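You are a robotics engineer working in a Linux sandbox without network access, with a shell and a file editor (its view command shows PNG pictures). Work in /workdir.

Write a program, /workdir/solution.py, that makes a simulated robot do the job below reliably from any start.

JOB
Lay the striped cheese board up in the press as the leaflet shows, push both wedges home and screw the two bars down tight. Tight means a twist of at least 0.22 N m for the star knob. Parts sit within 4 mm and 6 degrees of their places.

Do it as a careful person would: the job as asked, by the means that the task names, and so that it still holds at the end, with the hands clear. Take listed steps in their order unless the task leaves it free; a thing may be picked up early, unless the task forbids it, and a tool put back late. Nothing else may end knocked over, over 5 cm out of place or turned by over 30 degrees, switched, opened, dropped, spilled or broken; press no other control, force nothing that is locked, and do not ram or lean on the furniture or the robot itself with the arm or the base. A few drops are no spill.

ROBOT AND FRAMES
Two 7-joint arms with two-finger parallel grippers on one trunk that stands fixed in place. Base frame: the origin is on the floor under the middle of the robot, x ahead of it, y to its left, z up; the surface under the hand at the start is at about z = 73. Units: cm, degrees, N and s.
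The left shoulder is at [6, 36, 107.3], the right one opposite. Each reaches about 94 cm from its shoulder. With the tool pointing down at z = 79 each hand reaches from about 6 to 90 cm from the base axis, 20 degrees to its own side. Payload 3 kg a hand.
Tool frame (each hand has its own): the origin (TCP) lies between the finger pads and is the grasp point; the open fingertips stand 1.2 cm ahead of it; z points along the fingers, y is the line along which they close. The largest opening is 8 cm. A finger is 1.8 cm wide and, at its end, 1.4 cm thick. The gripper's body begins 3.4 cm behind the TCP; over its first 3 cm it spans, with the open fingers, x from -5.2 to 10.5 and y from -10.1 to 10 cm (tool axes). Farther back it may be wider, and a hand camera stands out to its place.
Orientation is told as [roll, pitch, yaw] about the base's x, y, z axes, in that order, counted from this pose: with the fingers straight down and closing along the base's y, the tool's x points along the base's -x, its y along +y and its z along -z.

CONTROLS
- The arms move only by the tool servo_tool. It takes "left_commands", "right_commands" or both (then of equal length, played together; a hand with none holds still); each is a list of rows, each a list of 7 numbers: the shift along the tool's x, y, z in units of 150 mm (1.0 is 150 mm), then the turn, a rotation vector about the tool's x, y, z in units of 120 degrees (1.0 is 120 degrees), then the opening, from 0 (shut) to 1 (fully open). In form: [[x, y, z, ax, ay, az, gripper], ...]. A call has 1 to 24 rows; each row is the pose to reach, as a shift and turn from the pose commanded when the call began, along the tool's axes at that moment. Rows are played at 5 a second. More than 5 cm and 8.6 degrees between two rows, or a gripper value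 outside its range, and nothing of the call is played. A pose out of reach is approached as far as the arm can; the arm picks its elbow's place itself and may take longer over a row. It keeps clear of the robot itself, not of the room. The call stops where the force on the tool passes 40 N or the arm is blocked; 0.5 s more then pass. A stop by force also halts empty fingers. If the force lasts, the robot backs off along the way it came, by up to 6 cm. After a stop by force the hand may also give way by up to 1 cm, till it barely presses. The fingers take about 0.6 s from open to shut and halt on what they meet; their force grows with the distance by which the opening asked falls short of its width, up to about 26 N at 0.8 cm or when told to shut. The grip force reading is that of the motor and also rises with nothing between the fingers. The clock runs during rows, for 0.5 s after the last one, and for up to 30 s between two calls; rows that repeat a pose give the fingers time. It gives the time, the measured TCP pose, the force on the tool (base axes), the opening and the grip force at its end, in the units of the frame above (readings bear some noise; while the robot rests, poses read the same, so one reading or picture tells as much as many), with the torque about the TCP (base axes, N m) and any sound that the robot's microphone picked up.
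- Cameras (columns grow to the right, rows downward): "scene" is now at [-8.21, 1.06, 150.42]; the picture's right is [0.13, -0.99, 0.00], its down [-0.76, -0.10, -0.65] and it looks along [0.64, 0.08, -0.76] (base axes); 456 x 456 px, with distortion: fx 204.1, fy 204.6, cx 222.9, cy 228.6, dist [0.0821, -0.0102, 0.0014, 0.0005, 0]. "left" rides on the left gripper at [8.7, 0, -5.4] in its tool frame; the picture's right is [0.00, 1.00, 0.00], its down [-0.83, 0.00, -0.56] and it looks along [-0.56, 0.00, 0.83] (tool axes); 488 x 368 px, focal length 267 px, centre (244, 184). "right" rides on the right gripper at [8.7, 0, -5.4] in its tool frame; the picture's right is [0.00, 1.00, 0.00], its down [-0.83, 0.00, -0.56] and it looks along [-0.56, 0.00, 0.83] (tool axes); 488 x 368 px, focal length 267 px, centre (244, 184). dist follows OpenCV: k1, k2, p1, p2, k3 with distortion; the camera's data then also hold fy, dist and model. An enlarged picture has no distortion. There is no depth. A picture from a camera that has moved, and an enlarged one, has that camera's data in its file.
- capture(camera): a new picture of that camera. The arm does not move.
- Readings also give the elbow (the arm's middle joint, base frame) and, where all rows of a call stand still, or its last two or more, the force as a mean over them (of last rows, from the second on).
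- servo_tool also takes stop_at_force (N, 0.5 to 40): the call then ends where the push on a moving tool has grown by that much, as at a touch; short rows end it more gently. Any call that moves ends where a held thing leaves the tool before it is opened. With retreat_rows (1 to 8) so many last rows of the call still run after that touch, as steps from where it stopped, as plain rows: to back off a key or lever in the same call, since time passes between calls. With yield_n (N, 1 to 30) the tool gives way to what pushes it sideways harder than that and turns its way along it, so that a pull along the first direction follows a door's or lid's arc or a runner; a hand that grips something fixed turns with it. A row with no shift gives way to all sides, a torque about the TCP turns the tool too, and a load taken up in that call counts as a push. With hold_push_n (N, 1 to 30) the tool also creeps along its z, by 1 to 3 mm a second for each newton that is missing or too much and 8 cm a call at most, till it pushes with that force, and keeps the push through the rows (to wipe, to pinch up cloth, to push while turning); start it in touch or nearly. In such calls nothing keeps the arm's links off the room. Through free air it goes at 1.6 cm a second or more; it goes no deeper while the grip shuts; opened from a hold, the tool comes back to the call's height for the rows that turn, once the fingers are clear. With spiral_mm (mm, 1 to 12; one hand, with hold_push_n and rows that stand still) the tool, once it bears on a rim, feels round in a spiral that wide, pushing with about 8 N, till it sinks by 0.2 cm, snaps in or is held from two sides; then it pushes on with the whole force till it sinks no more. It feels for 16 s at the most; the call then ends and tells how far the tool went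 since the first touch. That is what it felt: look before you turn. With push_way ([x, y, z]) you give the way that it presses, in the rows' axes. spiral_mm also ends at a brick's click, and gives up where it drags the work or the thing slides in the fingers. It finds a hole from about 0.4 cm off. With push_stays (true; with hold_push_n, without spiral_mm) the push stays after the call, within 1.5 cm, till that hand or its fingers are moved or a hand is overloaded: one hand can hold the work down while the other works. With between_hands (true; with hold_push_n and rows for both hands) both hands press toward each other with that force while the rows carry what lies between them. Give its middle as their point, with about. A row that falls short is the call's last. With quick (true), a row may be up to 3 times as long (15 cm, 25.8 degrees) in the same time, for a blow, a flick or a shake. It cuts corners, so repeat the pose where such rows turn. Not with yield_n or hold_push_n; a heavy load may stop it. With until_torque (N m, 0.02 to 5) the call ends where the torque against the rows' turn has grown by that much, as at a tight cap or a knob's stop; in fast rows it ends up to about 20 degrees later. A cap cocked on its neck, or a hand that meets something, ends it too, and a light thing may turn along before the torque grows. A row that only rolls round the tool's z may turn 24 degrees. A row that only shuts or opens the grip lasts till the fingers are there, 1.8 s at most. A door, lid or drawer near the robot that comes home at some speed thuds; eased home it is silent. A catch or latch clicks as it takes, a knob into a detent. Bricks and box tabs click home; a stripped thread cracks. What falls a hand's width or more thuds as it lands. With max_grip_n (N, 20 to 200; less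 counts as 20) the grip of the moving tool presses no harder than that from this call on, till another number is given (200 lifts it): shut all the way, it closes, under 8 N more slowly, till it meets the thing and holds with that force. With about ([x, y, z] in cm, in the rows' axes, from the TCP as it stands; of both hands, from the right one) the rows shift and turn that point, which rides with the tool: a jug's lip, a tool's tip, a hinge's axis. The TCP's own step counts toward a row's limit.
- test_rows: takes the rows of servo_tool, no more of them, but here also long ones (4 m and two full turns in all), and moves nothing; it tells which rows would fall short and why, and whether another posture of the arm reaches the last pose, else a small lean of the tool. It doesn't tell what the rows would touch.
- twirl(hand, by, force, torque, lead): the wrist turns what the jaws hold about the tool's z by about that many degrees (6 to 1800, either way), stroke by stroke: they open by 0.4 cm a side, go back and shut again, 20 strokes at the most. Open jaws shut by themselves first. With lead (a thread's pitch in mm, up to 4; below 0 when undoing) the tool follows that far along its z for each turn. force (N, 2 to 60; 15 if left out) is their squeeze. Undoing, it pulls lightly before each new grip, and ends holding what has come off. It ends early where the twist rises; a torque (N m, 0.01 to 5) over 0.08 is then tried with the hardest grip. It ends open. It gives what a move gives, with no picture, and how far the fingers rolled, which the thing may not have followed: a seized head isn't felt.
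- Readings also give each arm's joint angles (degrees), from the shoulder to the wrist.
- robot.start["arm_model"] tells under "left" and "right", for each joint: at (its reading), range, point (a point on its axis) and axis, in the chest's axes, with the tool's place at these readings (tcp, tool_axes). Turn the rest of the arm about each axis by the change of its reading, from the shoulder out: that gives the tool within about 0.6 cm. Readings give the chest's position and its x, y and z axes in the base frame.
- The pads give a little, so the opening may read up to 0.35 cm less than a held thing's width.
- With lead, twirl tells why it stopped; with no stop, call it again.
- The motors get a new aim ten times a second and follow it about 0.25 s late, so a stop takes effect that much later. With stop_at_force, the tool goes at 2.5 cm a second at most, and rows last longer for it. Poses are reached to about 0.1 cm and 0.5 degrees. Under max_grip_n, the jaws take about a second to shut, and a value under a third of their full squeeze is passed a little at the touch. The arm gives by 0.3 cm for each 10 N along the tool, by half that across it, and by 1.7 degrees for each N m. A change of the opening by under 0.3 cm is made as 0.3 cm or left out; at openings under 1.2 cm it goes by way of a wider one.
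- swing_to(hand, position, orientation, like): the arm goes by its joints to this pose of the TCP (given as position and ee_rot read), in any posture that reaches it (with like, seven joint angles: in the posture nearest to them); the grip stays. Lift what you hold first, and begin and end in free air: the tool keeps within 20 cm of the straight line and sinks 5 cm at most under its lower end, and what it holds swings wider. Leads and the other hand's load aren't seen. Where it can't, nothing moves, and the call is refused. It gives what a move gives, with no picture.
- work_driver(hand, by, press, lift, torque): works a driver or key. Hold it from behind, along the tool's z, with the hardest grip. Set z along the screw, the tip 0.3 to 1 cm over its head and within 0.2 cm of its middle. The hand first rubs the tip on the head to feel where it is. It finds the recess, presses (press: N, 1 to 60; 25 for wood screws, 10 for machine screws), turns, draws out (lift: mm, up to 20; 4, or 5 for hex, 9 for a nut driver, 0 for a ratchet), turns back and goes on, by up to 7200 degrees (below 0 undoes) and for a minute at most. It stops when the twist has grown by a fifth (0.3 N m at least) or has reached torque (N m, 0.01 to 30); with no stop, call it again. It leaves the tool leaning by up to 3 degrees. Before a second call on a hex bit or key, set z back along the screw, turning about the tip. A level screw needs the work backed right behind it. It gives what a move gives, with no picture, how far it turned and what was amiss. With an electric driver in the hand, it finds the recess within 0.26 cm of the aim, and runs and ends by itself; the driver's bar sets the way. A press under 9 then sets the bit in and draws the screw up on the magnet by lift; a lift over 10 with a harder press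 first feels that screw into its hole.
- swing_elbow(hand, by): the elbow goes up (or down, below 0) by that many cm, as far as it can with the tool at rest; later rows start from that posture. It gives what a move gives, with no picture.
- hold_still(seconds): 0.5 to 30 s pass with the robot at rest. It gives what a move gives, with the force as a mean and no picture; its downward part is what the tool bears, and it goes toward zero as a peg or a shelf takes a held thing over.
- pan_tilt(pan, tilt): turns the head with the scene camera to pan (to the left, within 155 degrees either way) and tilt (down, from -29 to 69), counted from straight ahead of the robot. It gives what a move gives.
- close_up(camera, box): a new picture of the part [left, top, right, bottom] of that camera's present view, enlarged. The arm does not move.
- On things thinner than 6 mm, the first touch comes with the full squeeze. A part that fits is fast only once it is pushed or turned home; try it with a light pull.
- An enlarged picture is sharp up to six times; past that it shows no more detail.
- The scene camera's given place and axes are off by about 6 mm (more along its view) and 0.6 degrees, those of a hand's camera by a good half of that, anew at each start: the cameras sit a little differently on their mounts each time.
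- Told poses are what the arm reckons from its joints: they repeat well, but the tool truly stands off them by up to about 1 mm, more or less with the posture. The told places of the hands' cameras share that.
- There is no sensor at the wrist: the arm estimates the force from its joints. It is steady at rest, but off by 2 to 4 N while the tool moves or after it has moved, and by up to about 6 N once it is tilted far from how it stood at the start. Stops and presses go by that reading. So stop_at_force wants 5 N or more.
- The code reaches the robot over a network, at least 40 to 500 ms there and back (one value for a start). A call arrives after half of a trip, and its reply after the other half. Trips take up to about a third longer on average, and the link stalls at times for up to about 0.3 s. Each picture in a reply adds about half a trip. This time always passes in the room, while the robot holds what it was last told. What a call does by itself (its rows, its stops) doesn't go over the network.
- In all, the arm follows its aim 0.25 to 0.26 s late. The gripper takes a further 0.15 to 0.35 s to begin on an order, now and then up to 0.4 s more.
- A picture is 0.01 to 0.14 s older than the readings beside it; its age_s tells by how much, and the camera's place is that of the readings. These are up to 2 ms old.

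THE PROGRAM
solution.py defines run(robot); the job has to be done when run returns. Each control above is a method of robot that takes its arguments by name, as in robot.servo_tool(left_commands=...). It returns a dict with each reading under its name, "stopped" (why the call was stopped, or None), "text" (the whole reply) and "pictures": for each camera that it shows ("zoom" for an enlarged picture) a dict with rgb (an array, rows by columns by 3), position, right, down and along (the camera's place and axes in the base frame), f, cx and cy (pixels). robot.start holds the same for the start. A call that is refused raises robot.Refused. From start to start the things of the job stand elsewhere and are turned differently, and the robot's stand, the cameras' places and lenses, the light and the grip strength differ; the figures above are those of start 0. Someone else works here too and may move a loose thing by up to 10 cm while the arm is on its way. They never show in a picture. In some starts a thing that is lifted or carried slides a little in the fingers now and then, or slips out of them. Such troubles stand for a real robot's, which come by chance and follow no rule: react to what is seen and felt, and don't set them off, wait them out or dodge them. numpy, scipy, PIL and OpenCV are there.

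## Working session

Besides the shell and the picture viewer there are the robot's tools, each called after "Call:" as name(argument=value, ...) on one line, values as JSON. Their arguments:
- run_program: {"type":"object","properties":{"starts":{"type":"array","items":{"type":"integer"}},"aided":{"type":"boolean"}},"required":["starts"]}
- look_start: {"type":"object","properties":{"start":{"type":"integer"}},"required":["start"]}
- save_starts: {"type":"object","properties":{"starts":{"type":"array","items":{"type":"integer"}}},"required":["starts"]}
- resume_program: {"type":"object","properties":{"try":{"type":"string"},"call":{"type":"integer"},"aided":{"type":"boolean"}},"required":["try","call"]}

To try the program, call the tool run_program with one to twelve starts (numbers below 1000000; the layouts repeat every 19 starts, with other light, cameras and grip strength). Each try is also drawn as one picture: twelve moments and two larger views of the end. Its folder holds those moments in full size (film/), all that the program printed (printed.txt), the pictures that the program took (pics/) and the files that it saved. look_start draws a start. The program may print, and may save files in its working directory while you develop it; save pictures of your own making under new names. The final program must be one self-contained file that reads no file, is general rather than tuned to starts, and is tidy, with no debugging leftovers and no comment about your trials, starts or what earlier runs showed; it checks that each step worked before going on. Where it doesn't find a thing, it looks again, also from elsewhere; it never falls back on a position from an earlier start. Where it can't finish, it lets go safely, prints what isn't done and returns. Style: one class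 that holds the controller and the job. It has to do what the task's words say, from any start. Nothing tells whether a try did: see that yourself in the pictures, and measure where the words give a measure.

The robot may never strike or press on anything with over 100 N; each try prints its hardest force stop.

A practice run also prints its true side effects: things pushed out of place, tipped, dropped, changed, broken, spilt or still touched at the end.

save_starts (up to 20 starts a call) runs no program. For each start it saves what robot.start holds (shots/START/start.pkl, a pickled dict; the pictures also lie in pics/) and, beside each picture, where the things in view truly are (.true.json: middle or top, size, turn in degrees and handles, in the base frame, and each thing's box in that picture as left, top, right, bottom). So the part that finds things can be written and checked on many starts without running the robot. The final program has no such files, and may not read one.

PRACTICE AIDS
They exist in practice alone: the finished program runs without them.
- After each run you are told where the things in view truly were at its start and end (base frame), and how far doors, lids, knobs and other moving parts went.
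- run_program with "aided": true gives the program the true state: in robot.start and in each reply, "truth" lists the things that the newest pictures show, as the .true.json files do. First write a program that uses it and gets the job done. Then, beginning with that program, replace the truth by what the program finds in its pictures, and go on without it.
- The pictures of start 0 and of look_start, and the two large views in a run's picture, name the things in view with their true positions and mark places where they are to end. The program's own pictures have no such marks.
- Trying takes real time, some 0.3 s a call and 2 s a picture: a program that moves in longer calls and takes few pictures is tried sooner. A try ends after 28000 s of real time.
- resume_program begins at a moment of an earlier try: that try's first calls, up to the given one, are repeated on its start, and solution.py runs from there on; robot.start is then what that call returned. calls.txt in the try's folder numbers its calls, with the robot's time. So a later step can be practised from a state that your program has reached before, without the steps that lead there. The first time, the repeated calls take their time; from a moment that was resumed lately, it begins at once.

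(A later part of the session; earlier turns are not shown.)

```bash
cd /workdir && cat src/60_room.py src/65_pick.py src/67_regrip.py
```

```text
    # ---------------------------------------------------------------- keeping clear of things

    def obstacles(self, centre, radius, but=None):
        """Points of all things near a place, each with how wide a berth it needs."""
        known = np.vstack([carry(self.press, PRESS.skin)]
                          + [carry(part.at, part.shape.skin) for part in self.known(but)])
        points = np.vstack([known, self.clutter])
        berths = np.r_[np.full(len(known), 0.25), np.full(len(self.clutter), 0.9)]
        near = np.linalg.norm(points[:, :2] - centre[:2], axis=1) < radius
        return Record(points=points[near], berths=berths[near])

    def headroom(self, tool, opening, obstacles, care=1.0, load=None):
        """How far a hand, with the load that it may hold, could sink before it met something."""
        shape = hand_shape(round(opening, 1))
        solids = list(shape.solids)
        low = np.vstack([carry(tool, shape.body) - 0.3 * UP, carry(tool, shape.fingers)])
        if load:
            solids.append((carry(load.grip, load.part.shape.points),
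                           moved_planes(load.grip, load.part.shape.hull)))
            low = np.vstack([low, carry(tool, solids[-1][0])])
        rooms = [np.min(low[:, 2] - self.ground_at(low)[0])]
        for k, (piece, planes) in enumerate(solids):
            (west, south, _), (east, north, _) = np.sort(carry(tool, piece), 0)[[0, -1]]
            x, y, _ = obstacles.points.T
            under = (x > west - 3) & (x < east + 3) & (y > south - 3) & (y < north + 3)
            if under.any():
                rooms.append(room_below(moved_planes(tool, planes), obstacles.points[under],
                                        care * (obstacles.berths[under] + 0.5 * (k >= 4))))
        return min(rooms)

    def comfortable(self, hand, tool):
        """Whether an arm takes a pose with its wrist well bent, and inside the bench's far edge."""
        outward = (tool[:3, 3] - self.shoulder[hand]) * (1, 1, 0)
        return (23 < self.stretch(hand, tool) < WRIST_REACH
                and abs(self.heading(hand, tool)[2] + 45) < 148
                and carry(tool, hand_shape(0).body)[:, 0].max() < self.far_edge
                and 90 - angle_between(outward, tool[:3, 2]) < max(np.linalg.norm(outward) - 35, 12))

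    def parking(self, hand):
        return self.hand_pose((40, 50 * SIDE[hand], OVERHEAD), 0)

    def park(self, hand):
        if not close(self.parking(hand), self.tool(hand), 2, 10):
            self.go_over(hand, self.parking(hand))

    def straighten(self, hand):
        """Brings the elbow back on top, since it creeps sideways over many moves."""
        if abs(self.reading[hand + "_joint angles"][2]) < 35:
            return
        self.log("straighten", hand, self.reading[hand + "_joint angles"])  # DEV
        with contextlib.suppress(InterruptedError):
            self.park(hand)
        if self.tool(hand)[2, 3] > OVERHEAD - 8:
            self.reading = self.robot.swing_to(
                hand=hand, position=self.parking(hand)[:3, 3].tolist(), orientation=[0, 0, 0],
                like=PARKED_JOINTS)
            self.log("straightened", self.reading[hand + "_joint angles"], self.reading["stopped"])  # DEV

    def travel(self, hand, goal):
        """Sends the other hand out of the way, then goes to a pose in free air."""
        self.park(OTHER[hand])
        self.go_over(hand, goal)

    def go_over(self, hand, goal):
        """Goes up, across at the lowest height that clears everything, and down to a pose."""
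        start = self.tool(hand)
        ends = np.array([start[:3, 3], goal[:3, 3]])
        obstacles = self.obstacles(ends.mean(0), np.linalg.norm(ends[1] - ends[0]) / 2 + 28)
        load = self.held if self.held and self.held.hand == hand else None
        opening = max(self.width(hand), self.opening[hand])
        height = max(at[2, 3] + 2.3 - self.headroom(at, opening, obstacles, 2, load)
                     for at in [start] + self.line(hand, start, goal, 2.0))
        stops = [start] + [raised(at, max(height - at[2, 3], 0)) for at in (start, goal)] + [goal]
        poses = [self.within_reach(hand, at, -0.1)
                 for a, b, step in zip(stops, stops[1:], (2.5, 4.0, 2.0))
                 for at in self.line(hand, a, b, step)]
        if not self.play(hand, poses + poses[-1:]):
            raise InterruptedError(self.reading["stopped"] or f"the {hand} arm falls short")

    def look_from(self, hand, tool, points):
        """An enlarged view of some points, from as near to a pose as the hand can safely get."""
        tool = self.within_reach(hand, tool)
        room = self.headroom(tool, WIDEST, self.obstacles(tool[:3, 3], 20), 2)
        self.opening[hand] = WIDEST
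        self.travel(hand, raised(tool, max(2.4 - room, 0)))
        return self.picture(hand, points)

    def touch(self, hand, goal, force=6, step=0.3):
        """Moves gently toward a pose; True if the hand met something on the way."""
        return not self.move(hand, goal, step, stop_at_force=force)

    def let_go(self, hand, by=1.0):
        """Opens a little and draws the fingers out along themselves, then upward."""
        self.jaws(hand, self.width(hand) + by)
        self.held = None
        self.move(hand, raised(self.tool(hand) @ pose((0, 0, -2)), 2.5), 1.0)

    # ---------------------------------------------------------------- picking up

    def nearest_hand(self, at):
        return min(SIDE, key=lambda hand: np.linalg.norm(self.shoulder[hand] - at[:3, 3]))

    def look_twice(self, hand, points, aside):
        """Two close views of some points, from either side of the best place."""
        size = np.linalg.norm(np.ptp(points, axis=0))
        eye = points.mean(0) + (-0.45 * size, 0, 17 + 0.12 * size)
        return [self.look_from(hand, self.hand_pose(
            eye + way * np.array(aside) - FINGERS_DOWN @ CAMERA_MOUNT[:3, 3], 0), points)
            for way in (SIDE[hand], -SIDE[hand])]

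    def refound(self, views, part, slide=1.5):
        """The part as the views show it near the pose that it was thought to have."""
        blockers = self.blockers(views, carry(part.at, part.shape.skin), self.known(part))
        guesses = [turned(part.at, UP * k * 20 / part.shape.half[0]) for k in range(-3, 3)]
        near = self.hunt(views, part.shape, guesses, (slide, 1.5, 0.5), 0.25, 2, blockers,
                         spin(UP * bearing(part.at[:3, 0])))
        finds = [self.judged(views, part.kind, at, blockers) for at in [part.at] + near]
        return self.turned_right(views, self.polished(views, finds, blockers, 3, 0.35), blockers)

    def inspect(self, part):
        """Measures a loose part from close by; gives its score."""
        around = carry(part.at, corners(-part.shape.half - 1.5, part.shape.half + 1.5))
        across = unit(np.cross(UP, part.at[:3, 0])) if part.shape.ends else np.array([0, 1.2, 0])
        views = self.look_twice(self.nearest_hand(part.at), around, 6 * across)
        found = self.refound(views, part)
        if found.score < CLEAR_SCORE:
            rival = (self.refound(views, part, 11) if part.shape.ends else
                     self.small_near(views, part.kind, found.at[:3, 3], self.known(part), 3))
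            found = rival if rival.score > found.score + 0.02 else found
        self.log("inspected", part.kind, found.at[:3, 3], found.at[:3, 0], found.at[:3, 2], found.score, self.truth_error(found))  # DEV
        part.at, part.score = levelled(found.at, 16 / part.shape.half[0]), found.score
        return found.score

    @staticmethod
    def grasp_in(shape, stance, offset, depth, pitch=0, askew=(0, 0, 0), cost=0.0):
        """A tool's pose on a part, and the grip, or the part's pose in the tool's frame, it gives.

        The tool may come askew, since the closing jaws turn the part square with themselves.
        """
        points = carry(inverse(stance), shape.points)
        low, high = points.min(0), points.max(0)
        tool = (stance @ pose((-offset, (low[1] + high[1]) / 2, high[2] - depth / 2))
                @ spin((0, pitch, 0)) @ pose(UP * (FINGERTIP - depth / 2), FINGERS_DOWN))
        return Record(grip=inverse(tool), tool=turned(tool, stance[:3, :3] @ askew),
                      width=high[1] - low[1], depth=depth, cost=cost, trusted=True)

    def grasps(self, part, depth):
        """The ways to take a part from above, in its own frame, the plainest first."""
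        shape, found = part.shape, []
        if shape.ends:
            skews, offsets, pitches, cants = (0,), (0, -1.5, 1.5, -3.5, 3, 5.5), (0, 12), (0,)
        else:
            skews, offsets, pitches = (0, -15, 15, -30, 30), (0,), (0, 12, 24, 35, 44, 52)
            cants = (0, -16, 16, -27, 27)
        for stance in shape.stances:
            _, sideways, upward, _ = (part.at @ stance)[2]
            if upward < 0.68:
                continue
            roll = np.degrees(np.arctan2(sideways, upward))
            rolls = cants if abs(roll) < 10 else (0, 0.35 * roll, 0.7 * roll)
            for skew, offset, deep, cant, pitch in itertools.product(
                    skews, offsets, {depth, min(depth, 1.15), min(depth, 0.75)}, rolls,
                    {way * pitch for pitch in pitches for way in (-1, 1)}):
                cost = (0.5 * abs(offset) + 4 * (depth - deep) + 0.15 * abs(skew)
                        + abs(pitch) * (0.3 if shape.ends else 0.05) + (cant / 12) ** 2
                        + abs(cant - roll) * (0.05 if shape.ends else 0.3)
                        + part.misses * self.chance.uniform(0, 4))
                found.append((stance, shape.offset + offset, deep, pitch, (cant - roll, 0, skew), cost))
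        return (self.grasp_in(shape, *way) for way in sorted(found, key=lambda way: way[-1]))

    @staticmethod
    def span(shape, grip):
        """How wide the jaws have to be for a part that lies so between them."""
        return 2 * np.abs(carry(grip, shape.points)[:, 1]).max()

    def plan_grasp(self, part, step):
        """The best free grasp: one that serves at the seat, else one that can set the part right."""
        obstacles = self.obstacles(part.at[:3, 3], 34, part)
        hands = [self.nearest_hand(part.at), OTHER[self.nearest_hand(part.at)]]
        best = None
        for grasp, hand in ((g, hand) for g in self.grasps(part, step.depth) for hand in hands):
            tool = part.at @ grasp.tool
            if best and best.cost < grasp.cost:
                break
            if not self.comfortable(hand, tool):
                continue
            span = grasp.width if part.shape.ends else self.span(part.shape, inverse(grasp.tool))
            for gap, care, toll in ((1.0 if part.shape.ends else 1.4, 1.0, 0), (0.5, 0.4, 3)):
                opening = min(span + gap, WIDEST)
                if self.headroom(tool, opening, obstacles, care) > 0:
                    cost = (grasp.cost + toll + (hand != hands[0]) + self.detour(hand, grasp, step)
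                            + 2 * max(self.stretch(hand, tool) + 1.5 - WRIST_REACH, 0)
                            + abs(self.heading(hand, tool)[2] + 20) / 400)
                    if not best or cost < best.cost:
                        best = Record(**dict(vars(grasp), cost=cost), hand=hand, part=part,
                                      opening=opening)
                    break
        return best

    def detour(self, hand, grasp, step):
        """The cost of what has to follow a grasp before the part can go to its seat."""
        if self.placing(hand, grasp, step) is not None:
            return 0
        shape, body = SHAPES[step.kind], hand_shape(0).body
        lowest = max(carry(twin @ inverse(grasp.grip), body)[:, 2].min() for twin in shape.twins)
        return 10 + 3 * np.clip(0.5 - shape.half[2] - lowest, 0, 2)

    @staticmethod
    def backed_off(tool, distance):
        """A pose moved up between the two faces that the fingers hold."""
        return pose(distance * unit(UP - tool[2, 1] * tool[:3, 1])) @ tool

    def close_on(self, grasp):
        """Takes a last look, feels down round the part and grips it."""
        hand, part = grasp.hand, grasp.part
        self.opening[hand] = grasp.opening
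        self.travel(hand, self.backed_off(part.at @ grasp.tool, 4.3))
        views = [self.picture(hand)]
        blockers = self.blockers(views, carry(part.at, part.shape.skin), self.known(part))
        at = self.fit(views, part.shape, part.at, 0.3, RESTING, blockers)
        score = self.judged(views, part.kind, at, blockers).score
        self.log("last look", hand, (at - part.at)[:3, 3], score, "cost", grasp.cost, "rot", self.reading[hand + "_ee_rot"], "grip", grasp.grip[:3, 3])  # DEV
        part.misses += 1
        if score < LEAST_SCORE / part.misses:
            raise InterruptedError(f"the {part.kind} is not where it was")
        part.at = at
        self.settle(hand, self.backed_off(at @ grasp.tool, 2.5))
        self.touch(hand, at @ grasp.tool, 7, 0.45)
        short = (self.tool(hand) - at @ grasp.tool)[:3, 3]
        if short[2] > max(grasp.depth - 0.7, 0.2):
            self.move(hand, self.backed_off(self.tool(hand), 3), 1.0)
            raise InterruptedError(f"the fingers find no room round the {part.kind}")
        self.jaws(hand, 0, max_grip_n=200)
        self.log("closed", self.width(hand), grasp.width, short)  # DEV
        if not 1 < self.width(hand) < grasp.opening - 0.2:
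            self.let_go(hand, grasp.opening - self.width(hand))
            raise InterruptedError(f"the fingers missed the {part.kind}")
        other = grasp.grip @ spin((90, 0, 0)) if part.shape.ends else inverse(grasp.tool)
        misfits = [abs(self.span(part.shape, grip) - PAD_GIVE - self.width(hand))
                   for grip in (grasp.grip, other)]
        if misfits[1] < misfits[0] - (0.02 if part.shape.ends else 0.15):
            grasp.grip, grasp.trusted = other, bool(part.shape.ends)
        grasp.grip = pose(-short @ self.tool(hand)[:3, :3] * (1, 0, 1)) @ grasp.grip
        self.held, grasp.width, part.misses = grasp, self.width(hand), 0
        self.forget(part)

    def regard_load(self):
        """Measures how the held part lies in the fingers now; gives the view that shows it."""
        held, shape = self.held, self.held.part.shape
        view = self.picture(held.hand)
        if self.width(held.hand) < 0.8:
            raise InterruptedError(f"the {held.part.kind} slipped out")
        views = [Record(**dict(vars(view), camera=inverse(self.tool(held.hand)) @ view.camera))]
        guesses = [spin((0, pitch * 11 / shape.half.max(), 0)) @ held.grip
                   for pitch in np.arange(-8, 8.1) * (2 if shape.ends else 0.8)]
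        fits = [self.fit(views, shape, at, 0.3, IN_FINGERS)
                for at in [held.grip] + self.hunt(views, shape, guesses, (2, 0, 1), 0.15, 3)]
        slides = [np.abs(carry(at, shape.points) - carry(held.grip, shape.points)).max()
                  for at in fits]
        scores = [self.support(views, shape, at) - 0.12 * np.sqrt(slide)
                  for at, slide in zip(fits, slides)]
        self.log("load", self.width(held.hand), np.array(scores), (fits[np.argmax(scores)] - held.grip)[:3, 3], turn_of(fits[np.argmax(scores)] @ inverse(held.grip)), self.truth_error(Record(kind=held.part.kind, at=self.tool(held.hand) @ fits[np.argmax(scores)])))  # DEV
        if max(scores) > 0.25:
            held.grip = fits[np.argmax(scores)]
        return view

    def take_up(self, step):
        """Picks up the handiest part for a step, or makes room round one if none is free."""
        parts = [part for part in self.loose if part.kind == step.kind]
        seat = self.press @ step.seat

        def effort(part):
            grasp = self.plan_grasp(part, step)
            return ((grasp.cost if grasp else 40) + 20 * max(SURE_SCORE - part.score, 0)
                    + 0.03 * np.linalg.norm((part.at - seat)[:3, 3]))

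        fresh = [part for part in parts if part is self.stray]
        part = self.stray = fresh[0] if fresh else min(parts, key=effort)
        if self.inspect(part) < 0.3:
            self.forget(part)
            self.lost = part
        elif self.on_track(part, step):
            self.forget(part)
            self.finish(self.nearest_hand(seat), part, step)
        else:
            grasp = self.plan_grasp(part, step)
            if grasp is None or part.misses > 2:
                self.drag(part)
                return
            self.close_on(grasp)
            self.move(grasp.hand, self.backed_off(self.tool(grasp.hand), 3.5), 1.2)
            self.regard_load()

    # ---------------------------------------------------------------- parts that lie badly

    def drag(self, part):
        """Draws a hemmed-in part into the open with the shut fingers on its top."""
        skin = carry(part.at, part.shape.skin)
        foot, top = skin[:, 2].min(), skin[:, 2].max()
        obstacles = self.obstacles(part.at[:3, 3], 34, part)
        fixed = np.vstack([self.ground, self.clutter, carry(self.press, PRESS.skin)]
                          + [carry(other.at, other.shape.skin) for other in self.seated])
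        trees = [(cKDTree(points[points[:, 2] > foot + 0.7, :2]), weight)
                 for points, weight in ((fixed, 1.0), (obstacles.points, 0.3))]
        way = max(circle(1, 16), key=lambda way: sum(
            weight * np.minimum(tree.query(skin[:, :2] + way * k)[0], 3).mean()
            for tree, weight in trees for k in (1, 2, 3, 4.5)))
        way, hand = np.r_[way, 0], self.nearest_hand(part.at)
        spot = np.r_[part.at[:2, 3], top + FINGERTIP] + 0.3 * way
        inward = unit(np.cross(UP, self.shoulder[hand] - spot))
        tools = [self.hand_pose(spot, yaw, inward * lean)
                 for lean in (0, 20, 35) for yaw in range(0, 360, 10)]

        def room(tool):
            return min(0.5, *(self.headroom(pose(way * k) @ tool, 0, obstacles, 0.6) + 0.25 * k
                              for k in (0, 4.5))) if self.comfortable(hand, tool) else -np.inf

        tool = max(tools, key=room)
        self.log("drag", part.kind, way, room(tool), self.heading(hand, tool)[:2])  # DEV
        if room(tool) < -0.6:
            raise RuntimeError(f"a {part.kind} lies where no hand can get at it")
        self.opening[hand] = 0
        self.travel(hand, raised(tool, 3))
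        self.touch(hand, raised(tool, -1.5), 5, 0.2)
        start = self.tool(hand)
        self.play(hand, [pose(way * k) @ start for k in np.r_[0, 0:4.6:0.35, 4.2:2.2:-0.35]],
                  hold_push_n=7, push_way=(-start[2, :3]).tolist())
        self.move(hand, raised(self.tool(hand), 3), 1.0)
        part.at, part.misses = pose(way * 2) @ part.at, 0

    def hand_over(self):
        """Passes a beam on its side, or a small part on its head, the right way up."""
        giver, part, shape = self.held.hand, self.held.part, self.held.part.shape
        taker, offset = OTHER[giver], -self.held.grip[0, 3]
        lean = np.array([SIDE[giver] * (45 if shape.ends else 85), 0, 0])
        meeting = self.hand_pose((50 + offset, 0, BENCH + 24), 180 * bool(shape.ends), -lean)
        self.travel(giver, meeting)
        self.regard_load()
        at = self.tool(giver) @ self.held.grip
        free = carry(self.held.grip, shape.points)[:, 2].max() - FINGERTIP - 0.2
        offset, depth = ((max(shape.offset, 9.5 - offset), shape.depth) if shape.ends
                         else (0, np.clip(free, 0.8, shape.depth)))
        wanted = inverse(self.hand_pose((0, 0, 0), 0, lean)) @ at
        grasp = min((self.grasp_in(shape, stance, offset, depth) for stance in shape.stances),
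                    key=lambda grasp: np.linalg.norm(turn_of(wanted @ grasp.tool)))
        self.opening[taker] = grasp.width + 1.2
        self.go_over(taker, at @ grasp.tool @ pose((0, 0, -14)))
        self.settle(taker, at @ grasp.tool @ pose((0, 0, -3)))
        if not self.touch(taker, at @ grasp.tool, 9, 0.45):
            self.jaws(taker, 0, max_grip_n=200)
        self.log("handover", self.width(taker), grasp.width, self.reading[taker + "_ee_rot"], self.force(taker), self.force(giver))  # DEV
        if abs(self.width(taker) - grasp.width) < 0.5:
            self.held = Record(**vars(grasp), hand=taker, part=part)
        empty = OTHER[self.held.hand]
        self.jaws(empty, max(self.width(empty), grasp.width) + 1.2)
        self.move(empty, self.tool(empty) @ pose((0, 0, -14)), 2.0)
        self.park(empty)
        self.regard_load()

    def free_spots(self, shape, axes, near):
        """Poses in which a part, so turned, would lie on bare level ground; the nearest first."""
        spots = self.level_grid((34, -46), (80, 47), 2.0, 0).reshape(-1, 3)
        outline = thinned(shape.skin @ axes.T * (1, 1, 0), 2.0)
        outline = thinned((outline[:, None] + corners((-1.5, -1.5, 0), (1.5, 1.5, 0)))
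                          .reshape(-1, 3), 2.0)
        points = (spots[:, None] + outline).reshape(-1, 3)
        heights, seen = (values.reshape(len(spots), -1) for values in self.ground_at(points))
        gaps = cKDTree(self.obstacles(near, 200).points[:, :2]).query(points[:, :2])[0]
        gaps = gaps.reshape(len(spots), -1).min(1)
        spots[:, 2] = np.median(heights, 1) - (shape.points @ axes.T)[:, 2].min()
        costs = (np.linalg.norm(spots - near, axis=1) + 60 * np.ptp(heights, axis=1)
                 + 60 * (1 - seen.mean(1)) - 8 * np.minimum(gaps, 3))
        low, high = np.percentile(self.ground[:, :2], (1, 99), axis=0)
        inside = ((points[:, :2] > low) & (points[:, :2] < high - 3)).reshape(len(spots), -1).all(1)
        fit = inside & (gaps > 1.1) & (np.ptp(heights, axis=1) < 0.8) & (seen.mean(1) > 0.6)
        return [pose(spot, axes) for spot in spots[fit][np.argsort(costs[fit])]]

    def resting_poses(self, step):
        """Places to put the held part: upright if the hand allows it, else as it lay."""
        held, seat = self.held, self.press @ step.seat
        shape, hands = held.part.shape, (held.hand, self.nearest_hand(seat))
        near = np.mean([self.shoulder[hand] for hand in hands], 0) * (1, 0.7, 0) + (52, 0, BENCH)
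        twin = min(shape.twins, key=lambda twin: round((held.grip @ twin)[2, 2], 2))
        tools = [turned(seat, UP * yaw) @ inverse(held.grip @ twin)
                 for yaw in sorted(range(-180, 180, 30), key=abs)]
        leans = [swing(tool[:3, 2], -UP) for tool in tools]
        ways = [turned(tool, unit(lean) * ease) @ held.grip for ease in (0, 11)
                for tool, lean in zip(tools, leans) if np.linalg.norm(lean) - ease < 56]
        ways += [turned(tool, UP * yaw) @ held.grip
                 for tool in (held.part.at @ held.tool, pose(axes=FINGERS_DOWN))
                 for yaw in self.chance.permutation(12) * 30]
        for way in ways:
            spots = [at for at in self.free_spots(shape, way[:3, :3], near)
                     if max(np.linalg.norm((self.shoulder[h] - at[:3, 3])[:2]) for h in hands) < 75
                     and self.comfortable(held.hand, at @ inverse(held.grip))]
            yield from spots[:25]

    def put_aside(self, step):
        """Sets the held part down in the open, to be taken anew."""
        held = self.held
        for at in self.resting_poses(step):
            tool = at @ inverse(held.grip)
            if self.headroom(tool, held.width + 1, self.obstacles(at[:3, 3], 34)) > 0:
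                break
        else:
            raise RuntimeError(f"there is no room to put a {held.part.kind} down")
        self.log("put aside", at[:3, 3], at[:3, 2], self.heading(held.hand, tool)[:2])  # DEV
        self.travel(held.hand, raised(tool, 5))
        self.touch(held.hand, raised(tool, 0.6), 8, 0.5)
        self.touch(held.hand, raised(self.tool(held.hand), -1.4), 5, 0.2)
        if self.width(held.hand) < 0.8:
            raise InterruptedError(f"the {held.part.kind} slipped out")
        if self.tool(held.hand)[2, 3] > tool[2, 3] + 1.3:
            self.clutter = np.vstack([self.clutter, carry(at, held.part.shape.skin)])
            raise InterruptedError("something lies where the bench was bare")
        held.part.at = self.tool(held.hand) @ held.grip
        self.loose.append(held.part)
        self.let_go(held.hand)

    def change_grip(self, step):
        shape, grip = self.held.part.shape, self.held.grip
        upright = max(-(grip @ twin)[2, 2] for twin in shape.twins)
        if upright < (0.5 if shape.ends else -0.8):
            self.hand_over()
        else:
            self.put_aside(step)
```

```bash
cd /workdir && cat src/70_job.py src/89_dev.py src/90_run.py build.sh lg.sh ed.py
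```

```text
    # ---------------------------------------------------------------- putting in place

    def placing(self, hand, grasp, step):
        """The tool's pose that lands a part so gripped for its step, or None if there is none."""
        if (not grasp.trusted or step.kind == "knob" and abs(grasp.grip[0, 3]) > 0.3
                or step.kind == "wedge" and abs(grasp.grip[1, 1]) < 0.95):
            return None
        tools = [self.press @ step.landing @ twin @ inverse(grasp.grip)
                 for twin in SHAPES[step.kind].twins]
        tools = [tool for tool in tools if angle_between(tool[:3, 2], -UP) < step.lean]
        for tool in sorted(tools, key=lambda tool: abs(self.heading(hand, tool)[2] + 20)):
            if self.comfortable(hand, tool) and self.headroom(
                    tool, grasp.width + 0.4, self.obstacles(tool[:3, 3], 22), 0.4) > -0.35:
                return tool
        return None

    def place_press(self, at):
        for part in self.seated:
            part.at = at @ inverse(self.press) @ part.at
        self.press = at

    def look_at_press(self, hand, also=()):
        """Finds the press anew, since it stands loose; gives the two views."""
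        views = self.look_twice(hand, carry(self.press, corners((-12, -13, 0), (12, 13, 3))),
                                (0, 7, 0))
        for span, yaws in ((1.2, (-1.5, 0, 1.5)), (11, range(-30, 31, 3))):
            blockers = self.solids(self.seated + list(also))[5:] if span < 2 else ()
            guesses = [turned(self.press, UP * yaw) for yaw in yaws]
            at = self.hunt(views, PRESS, guesses, (span, span, 0), 0.2 + span / 40, 1, blockers)[0]
            at = self.fit(views, PRESS, at, 0.3, SLIDING, blockers)
            self.log("press", hand, at[:3, 3], turn_of(at)[2], self.support(views, PRESS, at, blockers))  # DEV
            if self.support(views, PRESS, at, blockers) > LEAST_SCORE:
                self.place_press(at)
                break
        return views

    def aim(self, step):
        """Holds the part over its landing and measures both; gives the tool's pose there."""
        held = self.held
        self.travel(held.hand, raised(self.placing(held.hand, held, step), step.clear + 1.5))
        views = [self.regard_load()]
        load = Record(shape=held.part.shape, at=self.tool(held.hand) @ held.grip)
        blockers = self.solids(self.seated + [load])[5:]
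        at = self.fit(views, PRESS, self.press, 0.25, RESTING, blockers)
        self.log("aim", held.hand, (at - self.press)[:3, 3], turn_of(at)[2], self.support(views, PRESS, at, blockers))  # DEV
        if self.support(views, PRESS, at, blockers) > 0.3:
            self.place_press(at)
        else:
            self.look_at_press(OTHER[held.hand])
        return self.placing(held.hand, held, step)

    def set_down(self, step):
        """Feels the held part down onto its landing, each further time a little beside it."""
        held, hand, tool = self.held, self.held.hand, self.aim(step)
        if tool is None:
            return
        nudge = np.array(step.nudges[step.tries % len(step.nudges)])
        step.tries += 1
        tool = turned(pose(self.press[:3, :2] @ nudge[:2]) @ tool, UP * nudge[2])
        if np.linalg.norm((tool - self.tool(hand))[:2, 3]) > 2.5:
            self.travel(hand, raised(tool, step.clear + 1.5))
        self.settle(hand, raised(tool, step.clear + 1))
        self.touch(hand, raised(tool, -0.4), 5, 0.25)
        short = self.tool(hand)[2, 3] - tool[2, 3]
        self.log("down", short, (self.tool(hand) - tool)[:2, 3], self.force(hand), self.reading["stopped"] and self.reading["stopped"][25:70])  # DEV
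        before = held.grip
        if held.part.shape.ends or self.width(hand) < 0.8:
            self.regard_load()
        if short > 0.5 or abs(turn_of(held.grip @ inverse(before))[1]) > 2:
            self.move(hand, raised(tool, step.clear + 1.5), 1.0)
            held.trusted = step.tries % 4 > 0
            return
        held.part.at = self.tool(hand) @ held.grip
        if step.kind != "knob":
            self.let_go(hand, 0.55)
        self.finish(hand, held.part, step)

    def on_track(self, part, step):
        """Whether a part lies rightly turned between its landing and its seat."""
        at = inverse(self.press) @ part.at
        track = np.array([[step.seat[:3, 3], step.landing[:3, 3] + 0.01]])
        errors = [inverse(step.seat) @ at @ twin for twin in part.shape.twins]
        angles = [angle_between(error[:3, 2], UP) if step.kind == "knob"
                  else np.linalg.norm(turn_of(error)) for error in errors]
        return off_lines(at[None, :3, 3], track).min() < 0.35 and min(angles) < 10

    def pose_at_press(self, hand, place):
        """A hand, this one if it can, and its pose at a place in the press, closing along x."""
        for hand, yaw in itertools.product((hand, OTHER[hand]), (-90, 90)):
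            tool = self.press @ self.hand_pose(place, yaw * SIDE[hand])
            if self.comfortable(hand, tool):
                return hand, tool
        raise RuntimeError("the press is out of reach")

    def push_strip(self, hand, step):
        """Slides a strip against the others with the flanks of both fingers."""
        flank = SHAPES[step.kind].half[1] + 0.9
        begin, end = max(step.landing[1, 3] - flank - 0.5, -9.65), step.seat[1, 3] - flank
        hand, tool = self.pose_at_press(hand, (0, begin, FINGERTIP + 0.5))
        way = self.press[:3, 1]
        self.opening[hand] = 5.2
        self.travel(hand, raised(tool, 4))
        self.settle(hand, raised(tool, 2.2))
        self.touch(hand, tool, 7, 0.45)
        tool = self.tool(hand)
        self.touch(hand, pose(way * (end - begin + 0.12)) @ tool, 6, 0.25)
        self.log("pushed", hand, carry(inverse(self.press), self.tool(hand)[:3, 3]) - (0, end, 1.72), self.force(hand), bool(self.reading["stopped"]))  # DEV
        eased = pose(-0.25 * way) @ self.tool(hand)
        self.play(hand, [eased] + self.line(hand, eased, raised(eased, 4), 1.5))

    def press_wedge(self, hand, step):
        """Pushes a wedge down with the shut fingers till it sinks no more."""
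        hand, tool = self.pose_at_press(hand, step.seat[:3, 3] + UP * (WEDGE.half[2] + FINGERTIP))
        self.opening[hand] = 0
        self.travel(hand, raised(tool, 3.5))
        self.touch(hand, tool, 5, 0.25)
        for force in (20, 30, 30, 30):
            height = self.tool(hand)[2, 3]
            self.play(hand, [self.tool(hand)] * 10, hold_push_n=force)
            self.log("wedge", force, (self.tool(hand) - tool)[:3, 3], self.force(hand))  # DEV
            if force == 30 and height - self.tool(hand)[2, 3] < 0.08:
                break
        self.move(hand, raised(tool, 5), 1.0)

    def screw_down(self, hand, step):
        """Turns a knob on its stud till it is tight; gives by how much, None if it stays loose."""
        if not self.held:
            hand, tool = self.pose_at_press(hand, step.seat[:3, 3] + 0.8 * UP)
            self.opening[hand] = 5.4
            self.travel(hand, raised(tool, 3.5))
            self.settle(hand, raised(tool, 3))
            self.touch(hand, tool, 7, 0.45)
        self.held, rolled = None, 0
        for _ in range(3):
            self.reading = self.robot.twirl(hand=hand, by=1080, force=15, torque=TWIST, lead=LEAD)
            rolled += self.reading["fingers rolled"]
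            self.log("twirl", self.reading["fingers rolled"], carry(inverse(self.press @ step.seat), self.tool(hand)[:3, 3]), self.reading[hand + "_joint angles"][2], self.reading["stopped"])  # DEV
            if self.reading["stopped"]:
                break
        tight = "torque" in (self.reading["stopped"] or "")
        self.jaws(hand, 5.4)
        self.move(hand, raised(self.tool(hand), 4), 1.0)
        return rolled if tight else None

    def go_round_knobs(self, steps):
        """Tries the knobs in turn till none gives any more, since each loads its neighbour."""
        for _ in range(3):
            gives = []
            for step in steps:
                hand = self.nearest_hand(self.press @ step.seat)
                self.straighten(hand)
                self.look_at_press(hand)
                gives.append(self.screw_down(hand, step))
            if None not in gives and max(gives) < 60:
                return
        raise RuntimeError("a knob does not stay tight")

    def finish(self, hand, part, step):
        """Takes a landed part the rest of its way, then looks whether it sits in its seat."""
        self.lost, firm = part, True
        part.at = self.press @ step.landing
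        self.loose.append(part)
        try:
            if step.kind == "knob":
                firm = self.screw_down(hand, step) is not None
            elif step.kind == "wedge":
                self.press_wedge(hand, step)
            elif step.kind != "bar":
                self.push_strip(hand, step)
            part.at = self.press @ step.seat
            hand = min(SIDE, key=lambda hand: np.linalg.norm((self.tool(hand) - part.at)[:3, 3]))
            views = self.look_at_press(hand, [part])
        finally:
            self.loose.pop()
        part.at = self.press @ step.seat
        found = self.refound(views, part)
        self.log("confirm", step.kind, (found.at - part.at)[:3, 3], turn_of(inverse(part.at) @ found.at), found.score, self.truth_error(part))  # DEV
        if found.score < 0.3:
            return
        self.lost = None
        if firm and self.on_track(found, step) and close(found.at, part.at, 0.35, 360):
            self.seated.append(part)
            step.done = True
        else:
            self.loose.append(found)
            self.stray = found

    # ---------------------------------------------------------------- the job

    @staticmethod
    def plan():
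        """The leaflet's steps: where in the press each part is set down, and where it ends."""
        def step(kind, seat, beside, clear, lean, nudges, depth=None):
            return Record(kind=kind, seat=seat, landing=pose(beside) @ seat, clear=clear, lean=lean,
                          nudges=[(0, 0, 0)] * 2 + nudges, depth=depth or SHAPES[kind].depth,
                          tries=0, done=False)

        along = [(x, 0, 0) for x in (0.12, -0.12, 0.24, -0.24)]
        around = [(x, y, 0) for x, y in circle(0.1, 4)]
        edges = FENCE - np.cumsum([2 * SHAPES[kind].half[1] for kind in PATTERN])
        seats = [pose(SHAPES[kind].half * (0, 1, 1) + (0, edge, 0))
                 for kind, edge in zip(PATTERN, edges)]
        steps = [step(kind, seat, (0, -1.9, 0), 2.4, 14, along)
                 for kind, seat in zip(PATTERN[:-1], seats)]
        steps += [step(PATTERN[-1], seats[-1], (0, -0.25, 0.75), 1.9, 4, along, 0.75)]
        steps += [step("wedge", pose((x, -9.8, 2.3), turn(UP * -90)), UP * 1.5, 1.2, 26, along)
                  for x in (3.3, -3.3)]
        steps += [step("bar", pose((x, 0, 3.4), turn(UP * 90)), UP * 0, 3.5, 14,
                       [(0, 0, 0.4), (0, 0, -0.4)] + around) for x, _ in STUDS[::2]]
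        steps += [step("knob", pose((*STUDS[k], 5.75)), UP * 0.62, 0.7, 5, around)
                  for k in range(4)]
        return steps

    def advance(self, step):
        """Does the next thing that brings a step nearer to its end."""
        self.log("joints", *[np.round(self.reading[h + "_joint angles"][:3]) for h in SIDE])  # DEV
        if self.held:
            if self.placing(self.held.hand, self.held, step) is None:
                self.change_grip(step)
            else:
                self.set_down(step)
        elif self.lost or not any(part.kind == step.kind for part in self.loose):
            self.search_again(step.kind, (self.lost.at if self.lost else self.press)[:3, 3])
            finds = [part for part in self.loose if part.kind == step.kind]
            if not finds:
                raise RuntimeError(f"no {step.kind} is to be found")
            self.lost, self.stray = None, finds[-1]
        else:
            self.take_up(step)

    def carry_out(self, step):
        self.log("STEP", step.kind, step.seat[:3, 3])  # DEV
        troubled = False
        for _ in range(30):
            try:
                for hand in SIDE if troubled or not self.held else ():
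                    self.straighten(hand)
                troubled = False
                self.advance(step)
            except (InterruptedError, self.robot.Refused) as trouble:
                print(f"Trying again: {trouble}")
                self.log("TROUBLE", trouble)  # DEV
                troubled = True
            if self.held and self.width(self.held.hand) < 0.8:
                self.lost, self.lost.at = self.held.part, self.tool(self.held.hand)
                self.held = None
            if step.done:
                self.checkpoint()  # DEV
                return
            if self.reading["t"] > TIME_CAP: break  # DEV
        raise RuntimeError(f"a {step.kind} will not go to its place")

    def clear_hands(self):
        """Lowers what is held till it rests, lets go and parks both hands."""
        if self.held:
            hand = self.held.hand
            self.touch(hand, raised(self.tool(hand), BENCH - self.tool(hand)[2, 3]), 6, 0.5)
            self.let_go(hand)
        for hand in SIDE if self.clutter is not None else ():
            with contextlib.suppress(InterruptedError):
                self.park(hand)

    def run(self):
        steps = self.plan()
        try:
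            if not self.restore(steps):  # DEV
                self.get_to_know_bench()
            self.checkpoint()  # DEV
            for step in steps:
                if step.done or len(self.seated) >= STOP_AFTER: continue  # DEV
                self.carry_out(step)
            if len(self.seated) == 19:  # DEV
                self.go_round_knobs(steps[-4:])
        except (RuntimeError, InterruptedError, self.robot.Refused) as trouble:
            left = Counter(step.kind for step in steps if not step.done)
            print(f"Stopped: {trouble}. Not in place: {dict(left)}")
        self.clear_hands()

    def log(self, *what):  # DEV
        print("%.0f" % self.reading["t"], *[np.round(w, 2) if isinstance(w, (float, np.floating, np.ndarray)) else w for w in what], file=open("log.txt", "a"))  # DEV

    def truth_error(self, part):  # DEV
        things = [t for t in getattr(self.robot, "last_truth", None) or () if part.kind in t["name"].split()]  # DEV
        if not things: return ""  # DEV
        t = min(things, key=lambda t: np.linalg.norm(part.at[:3, 3] - t["centre"]))  # DEV
        return "ERR %s yaw %s tilt %s" % (np.round(part.at[:3, 3] - t["centre"], 2), t["yaw"], t["tilt"])  # DEV

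    def checkpoint(self):  # DEV
        import pickle  # DEV
        slim = lambda parts: [(p.kind, p.at, p.score) for p in parts]  # DEV
        state = {k: getattr(self, k) for k in ("mount_error", "balance", "press", "ground", "far_edge", "clutter")}  # DEV
        pickle.dump((state, slim(self.loose), slim(self.seated)), open("state%d.pkl" % len(self.seated), "wb"))  # DEV
        self.log("CHECKPOINT", len(self.seated), "call", self.robot.calls)  # DEV

    def restore(self, steps):  # DEV
        if not STATE: return False  # DEV
        import pickle, base64, zlib  # DEV
        state, loose, seated = pickle.loads(zlib.decompress(base64.b64decode(STATE)))  # DEV
        vars(self).update(state); self.ground = np.float64(self.ground); self.clutter = np.float64(self.clutter); self.ground_tree = cKDTree(self.ground[:, :2])  # DEV
        self.loose, self.seated = ([Record(kind=k, shape=SHAPES[k], at=at, score=s, misses=0) for k, at, s in parts] for parts in (loose, seated))  # DEV
        for step in steps[:len(seated)]: step.done = True  # DEV
        return True  # DEV


class Spy:  # DEV
    def __init__(self, robot): self.robot, self.calls, self.last_truth, self.start, self.Refused = robot, 0, None, robot.start, robot.Refused  # DEV
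    def __getattr__(self, name):  # DEV
        def call(**options):  # DEV
            reply = getattr(self.robot, name)(**options); self.calls += 1  # DEV
            if name in ("capture", "close_up"): self.last_truth = reply.get("truth")  # DEV
            odd = {k: str(v)[:110] for k, v in reply.items() if k not in self.start and not any(w in k for w in ("truth", "rolled", "strokes", "mean", "allow", "taken"))}  # DEV
            if odd or "limit" in str(reply.get("stopped")): print("   call", self.calls, odd, reply.get("stopped"), file=open("log.txt", "a"))  # DEV
            return reply  # DEV
        return call  # DEV
STATE, STOP_AFTER, TIME_CAP = None, 99, 3300  # DEV
def run(robot):
    np.set_printoptions(precision=2, suppress=True, linewidth=200); robot = Spy(robot)  # DEV
    CheeseBoardJob(robot).run()
#!/bin/bash
# build.sh [experiment.py]
cd /workdir; cat src/[0-9]*.py $1 > solution.py; python3 -c "import ast;ast.parse(open('solution.py').read())"
#!/bin/bash
# lg.sh run_glob checkpoint lines
grep -v "found" runs/$1/log.txt | awk "/CHECKPOINT $2 /{p=1} p" | head -$3 | sed 's/  */ /g; s/\[ /[/g; s/ \]/]/g; s/np.float64//; s/and): the force on the tool changed by as muc/F/' | cut -c1-${4:-160}
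import glob
def sub(a,b):
    fs=[f for f in glob.glob('/workdir/src/*.py') if a in open(f).read()]
    assert len(fs)==1,(a,fs)
    s=open(fs[0]).read(); assert s.count(a)==1,(a,s.count(a)); open(fs[0],'w').write(s.replace(a,b))
def redef(name,text):
    """replace a function or method (with its decorator) by text"""
    import re
    for f in glob.glob('/workdir/src/*.py'):
        s=open(f).read(); m=re.search(r'^( *)(@.*\n *)?def %s\('%name,s,re.M)
        if m:
            ind=len(m.group(1)); e=re.compile(r'\n+(?= {0,%d}\S)'%ind).search(s,m.end())
            end=e.start() if e else len(s.rstrip())
            open(f,'w').write(s[:m.start()]+text.strip('\n')+s[end:] if text else s[:m.start()].rstrip('\n')+s[end:]); return
    assert 0,name
```

```bash
cd /workdir && for s in 1 6 9 10 11 12 17 18; do echo "== $s"; grep -E "TROUBLE|searching|drag|put aside|handover" runs/021_start$s/log.txt | cut -c1-130 | head -12; grep CHECKPOINT runs/021_start$s/log.txt | awk '{printf "%s:%s ", $3, $1}'; echo; done
```

```text
== 1
238 TROUBLE the cream is not where it was
242 searching cream right
521 searching brown left
592 searching brown right
658 searching brown left
724 searching brown right
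793 TROUBLE the brown is not where it was
1039 searching brown left
1105 searching brown right
1292 put aside [ 62.   -24.    76.51] [-0.  0.  1.] (np.float64(0.015985368074218798), array([-0.02, 45.29,  0.  ]))
1671 put aside [ 62.   -24.    75.36] [-0.  0.  1.] (np.float64(60.267054470164325), array([-30.68,  17.52,   0.  ]))
1678 TROUBLE the knob slipped out
0:176 1:228 2:367 3:415 4:461 5:521 6:839 7:888 8:940 9:992 10:1039 11:1215 12:1267 13:1354 14:1392 15:1433 16:1635 
== 6
1324 put aside [56.   28.   75.43] [-0.  0.  1.] (np.float64(-59.90467036852128), array([-20.44, -11.85,   0.  ]))
1551 put aside [ 52.   -20.    75.35] [-0. -0.  1.] (np.float64(0.1264472285590159), array([  0.11, -47.26,   0.  ]))
1810 TROUBLE the right arm falls short
1811 searching knob right
1814 TROUBLE the right arm falls short
1814 searching knob right
1817 TROUBLE the right arm falls short
1818 searching knob right
1820 TROUBLE the right arm falls short
1821 searching knob right
1823 TROUBLE the right arm falls short
1824 searching knob right
0:134 1:215 2:261 3:307 4:361 5:413 6:465 7:512 8:560 9:608 10:661 11:706 12:765 13:828 14:867 15:910 16:1099 17:1294 18:1526 
== 9
520 TROUBLE the orange is not where it was
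1452 searching knob right
1526 TROUBLE the knob is not where it was
1548 put aside [ 60.   -22.    75.58] [-0.1   0.16  0.98] (np.float64(-57.39080802649284), array([21.61, 13.82, -0.  ]))
1802 put aside [78.   36.   75.51] [-0.  0.  1.] (np.float64(-177.40591578645518), array([  1.58, -35.  ,   0.  ]))
2000 drag knob [0.38 0.92 0.  ] 0.5 (np.float64(-130.0), array([  0.18, -35.  ,   0.  ]))
2026 drag knob [-0. -1.  0.] -inf (np.float64(9.43689570931383e-15), array([ 0., -0.,  0.]))
0:146 1:233 2:287 3:343 4:399 5:456 6:511 7:578 8:669 9:724 10:803 11:852 12:907 13:960 14:1052 15:1154 16:1361 17:1768 18:1991 
== 10
1688 put aside [ 40.   -26.    74.13] [-0.  0.  1.] (np.float64(-239.3880867035421), array([-30.12, -17.82,   0.  ]))
1691 TROUBLE stopped in row 6 (left hand): the held thing left the tool; the commanded pose is now the measured one
1691 searching knob left
1788 put aside [ 40.   -26.    74.13] [-0.  0.  1.] (np.float64(-239.39008829605496), array([-30.29, -17.92,   0.  ]))
1824 searching knob right
1869 searching knob left
1932 searching knob right
2029 searching knob left
0:148 1:233 2:284 3:335 4:391 5:446 6:503 7:554 8:605 9:657 10:713 11:762 12:825 13:878 14:925 15:970 16:1160 17:1466 18:1661 
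== 11
324 TROUBLE the red is not where it was
329 searching red left
950 put aside [ 62.  -20.   76.5] [-0.  0.  1.] (np.float64(180.06039961778617), array([-0.03, 24.29,  0.  ]))
1180 searching knob left
1225 searching knob right
1335 searching knob left
1380 searching knob right
1468 searching knob right
1535 searching knob right
1615 TROUBLE the knob is not where it was
1641 TROUBLE the fingers find no room round the knob
1665 TROUBLE the fingers find no room round the knob
0:208 1:267 2:316 3:450 4:505 5:559 6:613 7:662 8:710 9:761 10:816 11:862 12:928 13:1024 14:1064 15:1106 
== 12
664 TROUBLE the cream slipped out
664 searching cream left
912 put aside [ 52.   -26.    76.51] [0. 0. 1.] (np.float64(90.11609145615895), array([28.58,  0.05, -0.  ]))
1025 searching bar left
1067 searching bar right
1229 put aside [ 34.   -16.    74.11] [0. 0. 1.] (np.float64(-89.69128056598731), array([-1.91, -0.02,  0.  ]))
1248 TROUBLE the right arm falls short
1256 TROUBLE the right arm falls short
1264 TROUBLE the right arm falls short
1272 TROUBLE the right arm falls short
1279 TROUBLE the right arm falls short
1287 TROUBLE the right arm falls short
0:170 1:227 2:280 3:332 4:384 5:436 6:491 7:539 8:593 9:644 10:782 11:838 12:892 13:981 14:1025 
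== 17
787 put aside [42.   -8.   75.23] [-0.  0.  1.] (np.float64(59.99860492533007), array([-20.53,  11.88,   0.  ]))
880 put aside [62.   40.   76.56] [-0.  0.  1.] (np.float64(-90.06174381841983), array([55.24, -0.06,  0.  ]))
1042 put aside [36.   2.  74.1] [-0.  0.  1.] (np.float64(-90.11020123969566), array([ 0.95, -0.  ,  0.  ]))
1138 put aside [50.   -8.   75.45] [-0.  0.  1.] (np.float64(0.0695993989092969), array([-0.  ,  0.36,  0.  ]))
1550 put aside [66.   34.   75.52] [-0.  0.  1.] (np.float64(-0.028200269072377715), array([ -0.01, -24.2 ,   0.  ]))
1756 TROUBLE the knob is not where it was
1783 put aside [ 54.   -10.    75.46] [-0.  0.  1.] (np.float64(-120.10397385645862), array([ 38.06, -22.07,   0.  ]))
0:138 1:219 2:266 3:313 4:366 5:414 6:466 7:515 8:563 9:612 10:659 11:709 12:763 13:941 14:985 15:1106 16:1329 17:1526 18:1738 19:1973 
== 18
364 TROUBLE the orange is not where it was
368 searching orange left
596 TROUBLE stopped in row 5 (left hand): the held thing left the tool; the commanded pose is now the measured one
596 searching cream left
690 handover 1.33 1.4 [45.3, -1.9, 1.9] [-1.3  1.6 -1.7] [-2.6  2.1  1.9]
902 put aside [ 62.   -28.    76.57] [-0.  0.  1.] (np.float64(120.09801960266284), array([-0.17, -0.1 ,  0.  ]))
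980 TROUBLE the wedge is not where it was
1001 put aside [48.    0.   76.76] [ 0.17 -0.1   0.98] (np.float64(-30.027042300498344), array([-26.36, -45.63,   0.  ]))
1192 put aside [40.   -8.   74.12] [-0.  0.  1.] (np.float64(-60.236662714550455), array([ 0.48,  0.28, -0.  ]))
1420 put aside [ 40.   -14.    74.07] [-0.  0.  1.] (np.float64(-180.45980148761794), array([ -0.36, -44.11,   0.  ]))
1842 put aside [64.   26.   75.35] [-0.  0.  1.] (np.float64(-60.61870318523505), array([-30.47, -17.15,   0.  ]))
1916 searching knob left
0:128 1:209 2:255 3:301 4:351 5:466 6:517 7:580 8:730 9:782 10:829 11:878 12:965 13:1081 14:1123 15:1163 16:1390 17:1809 18:2472 
```

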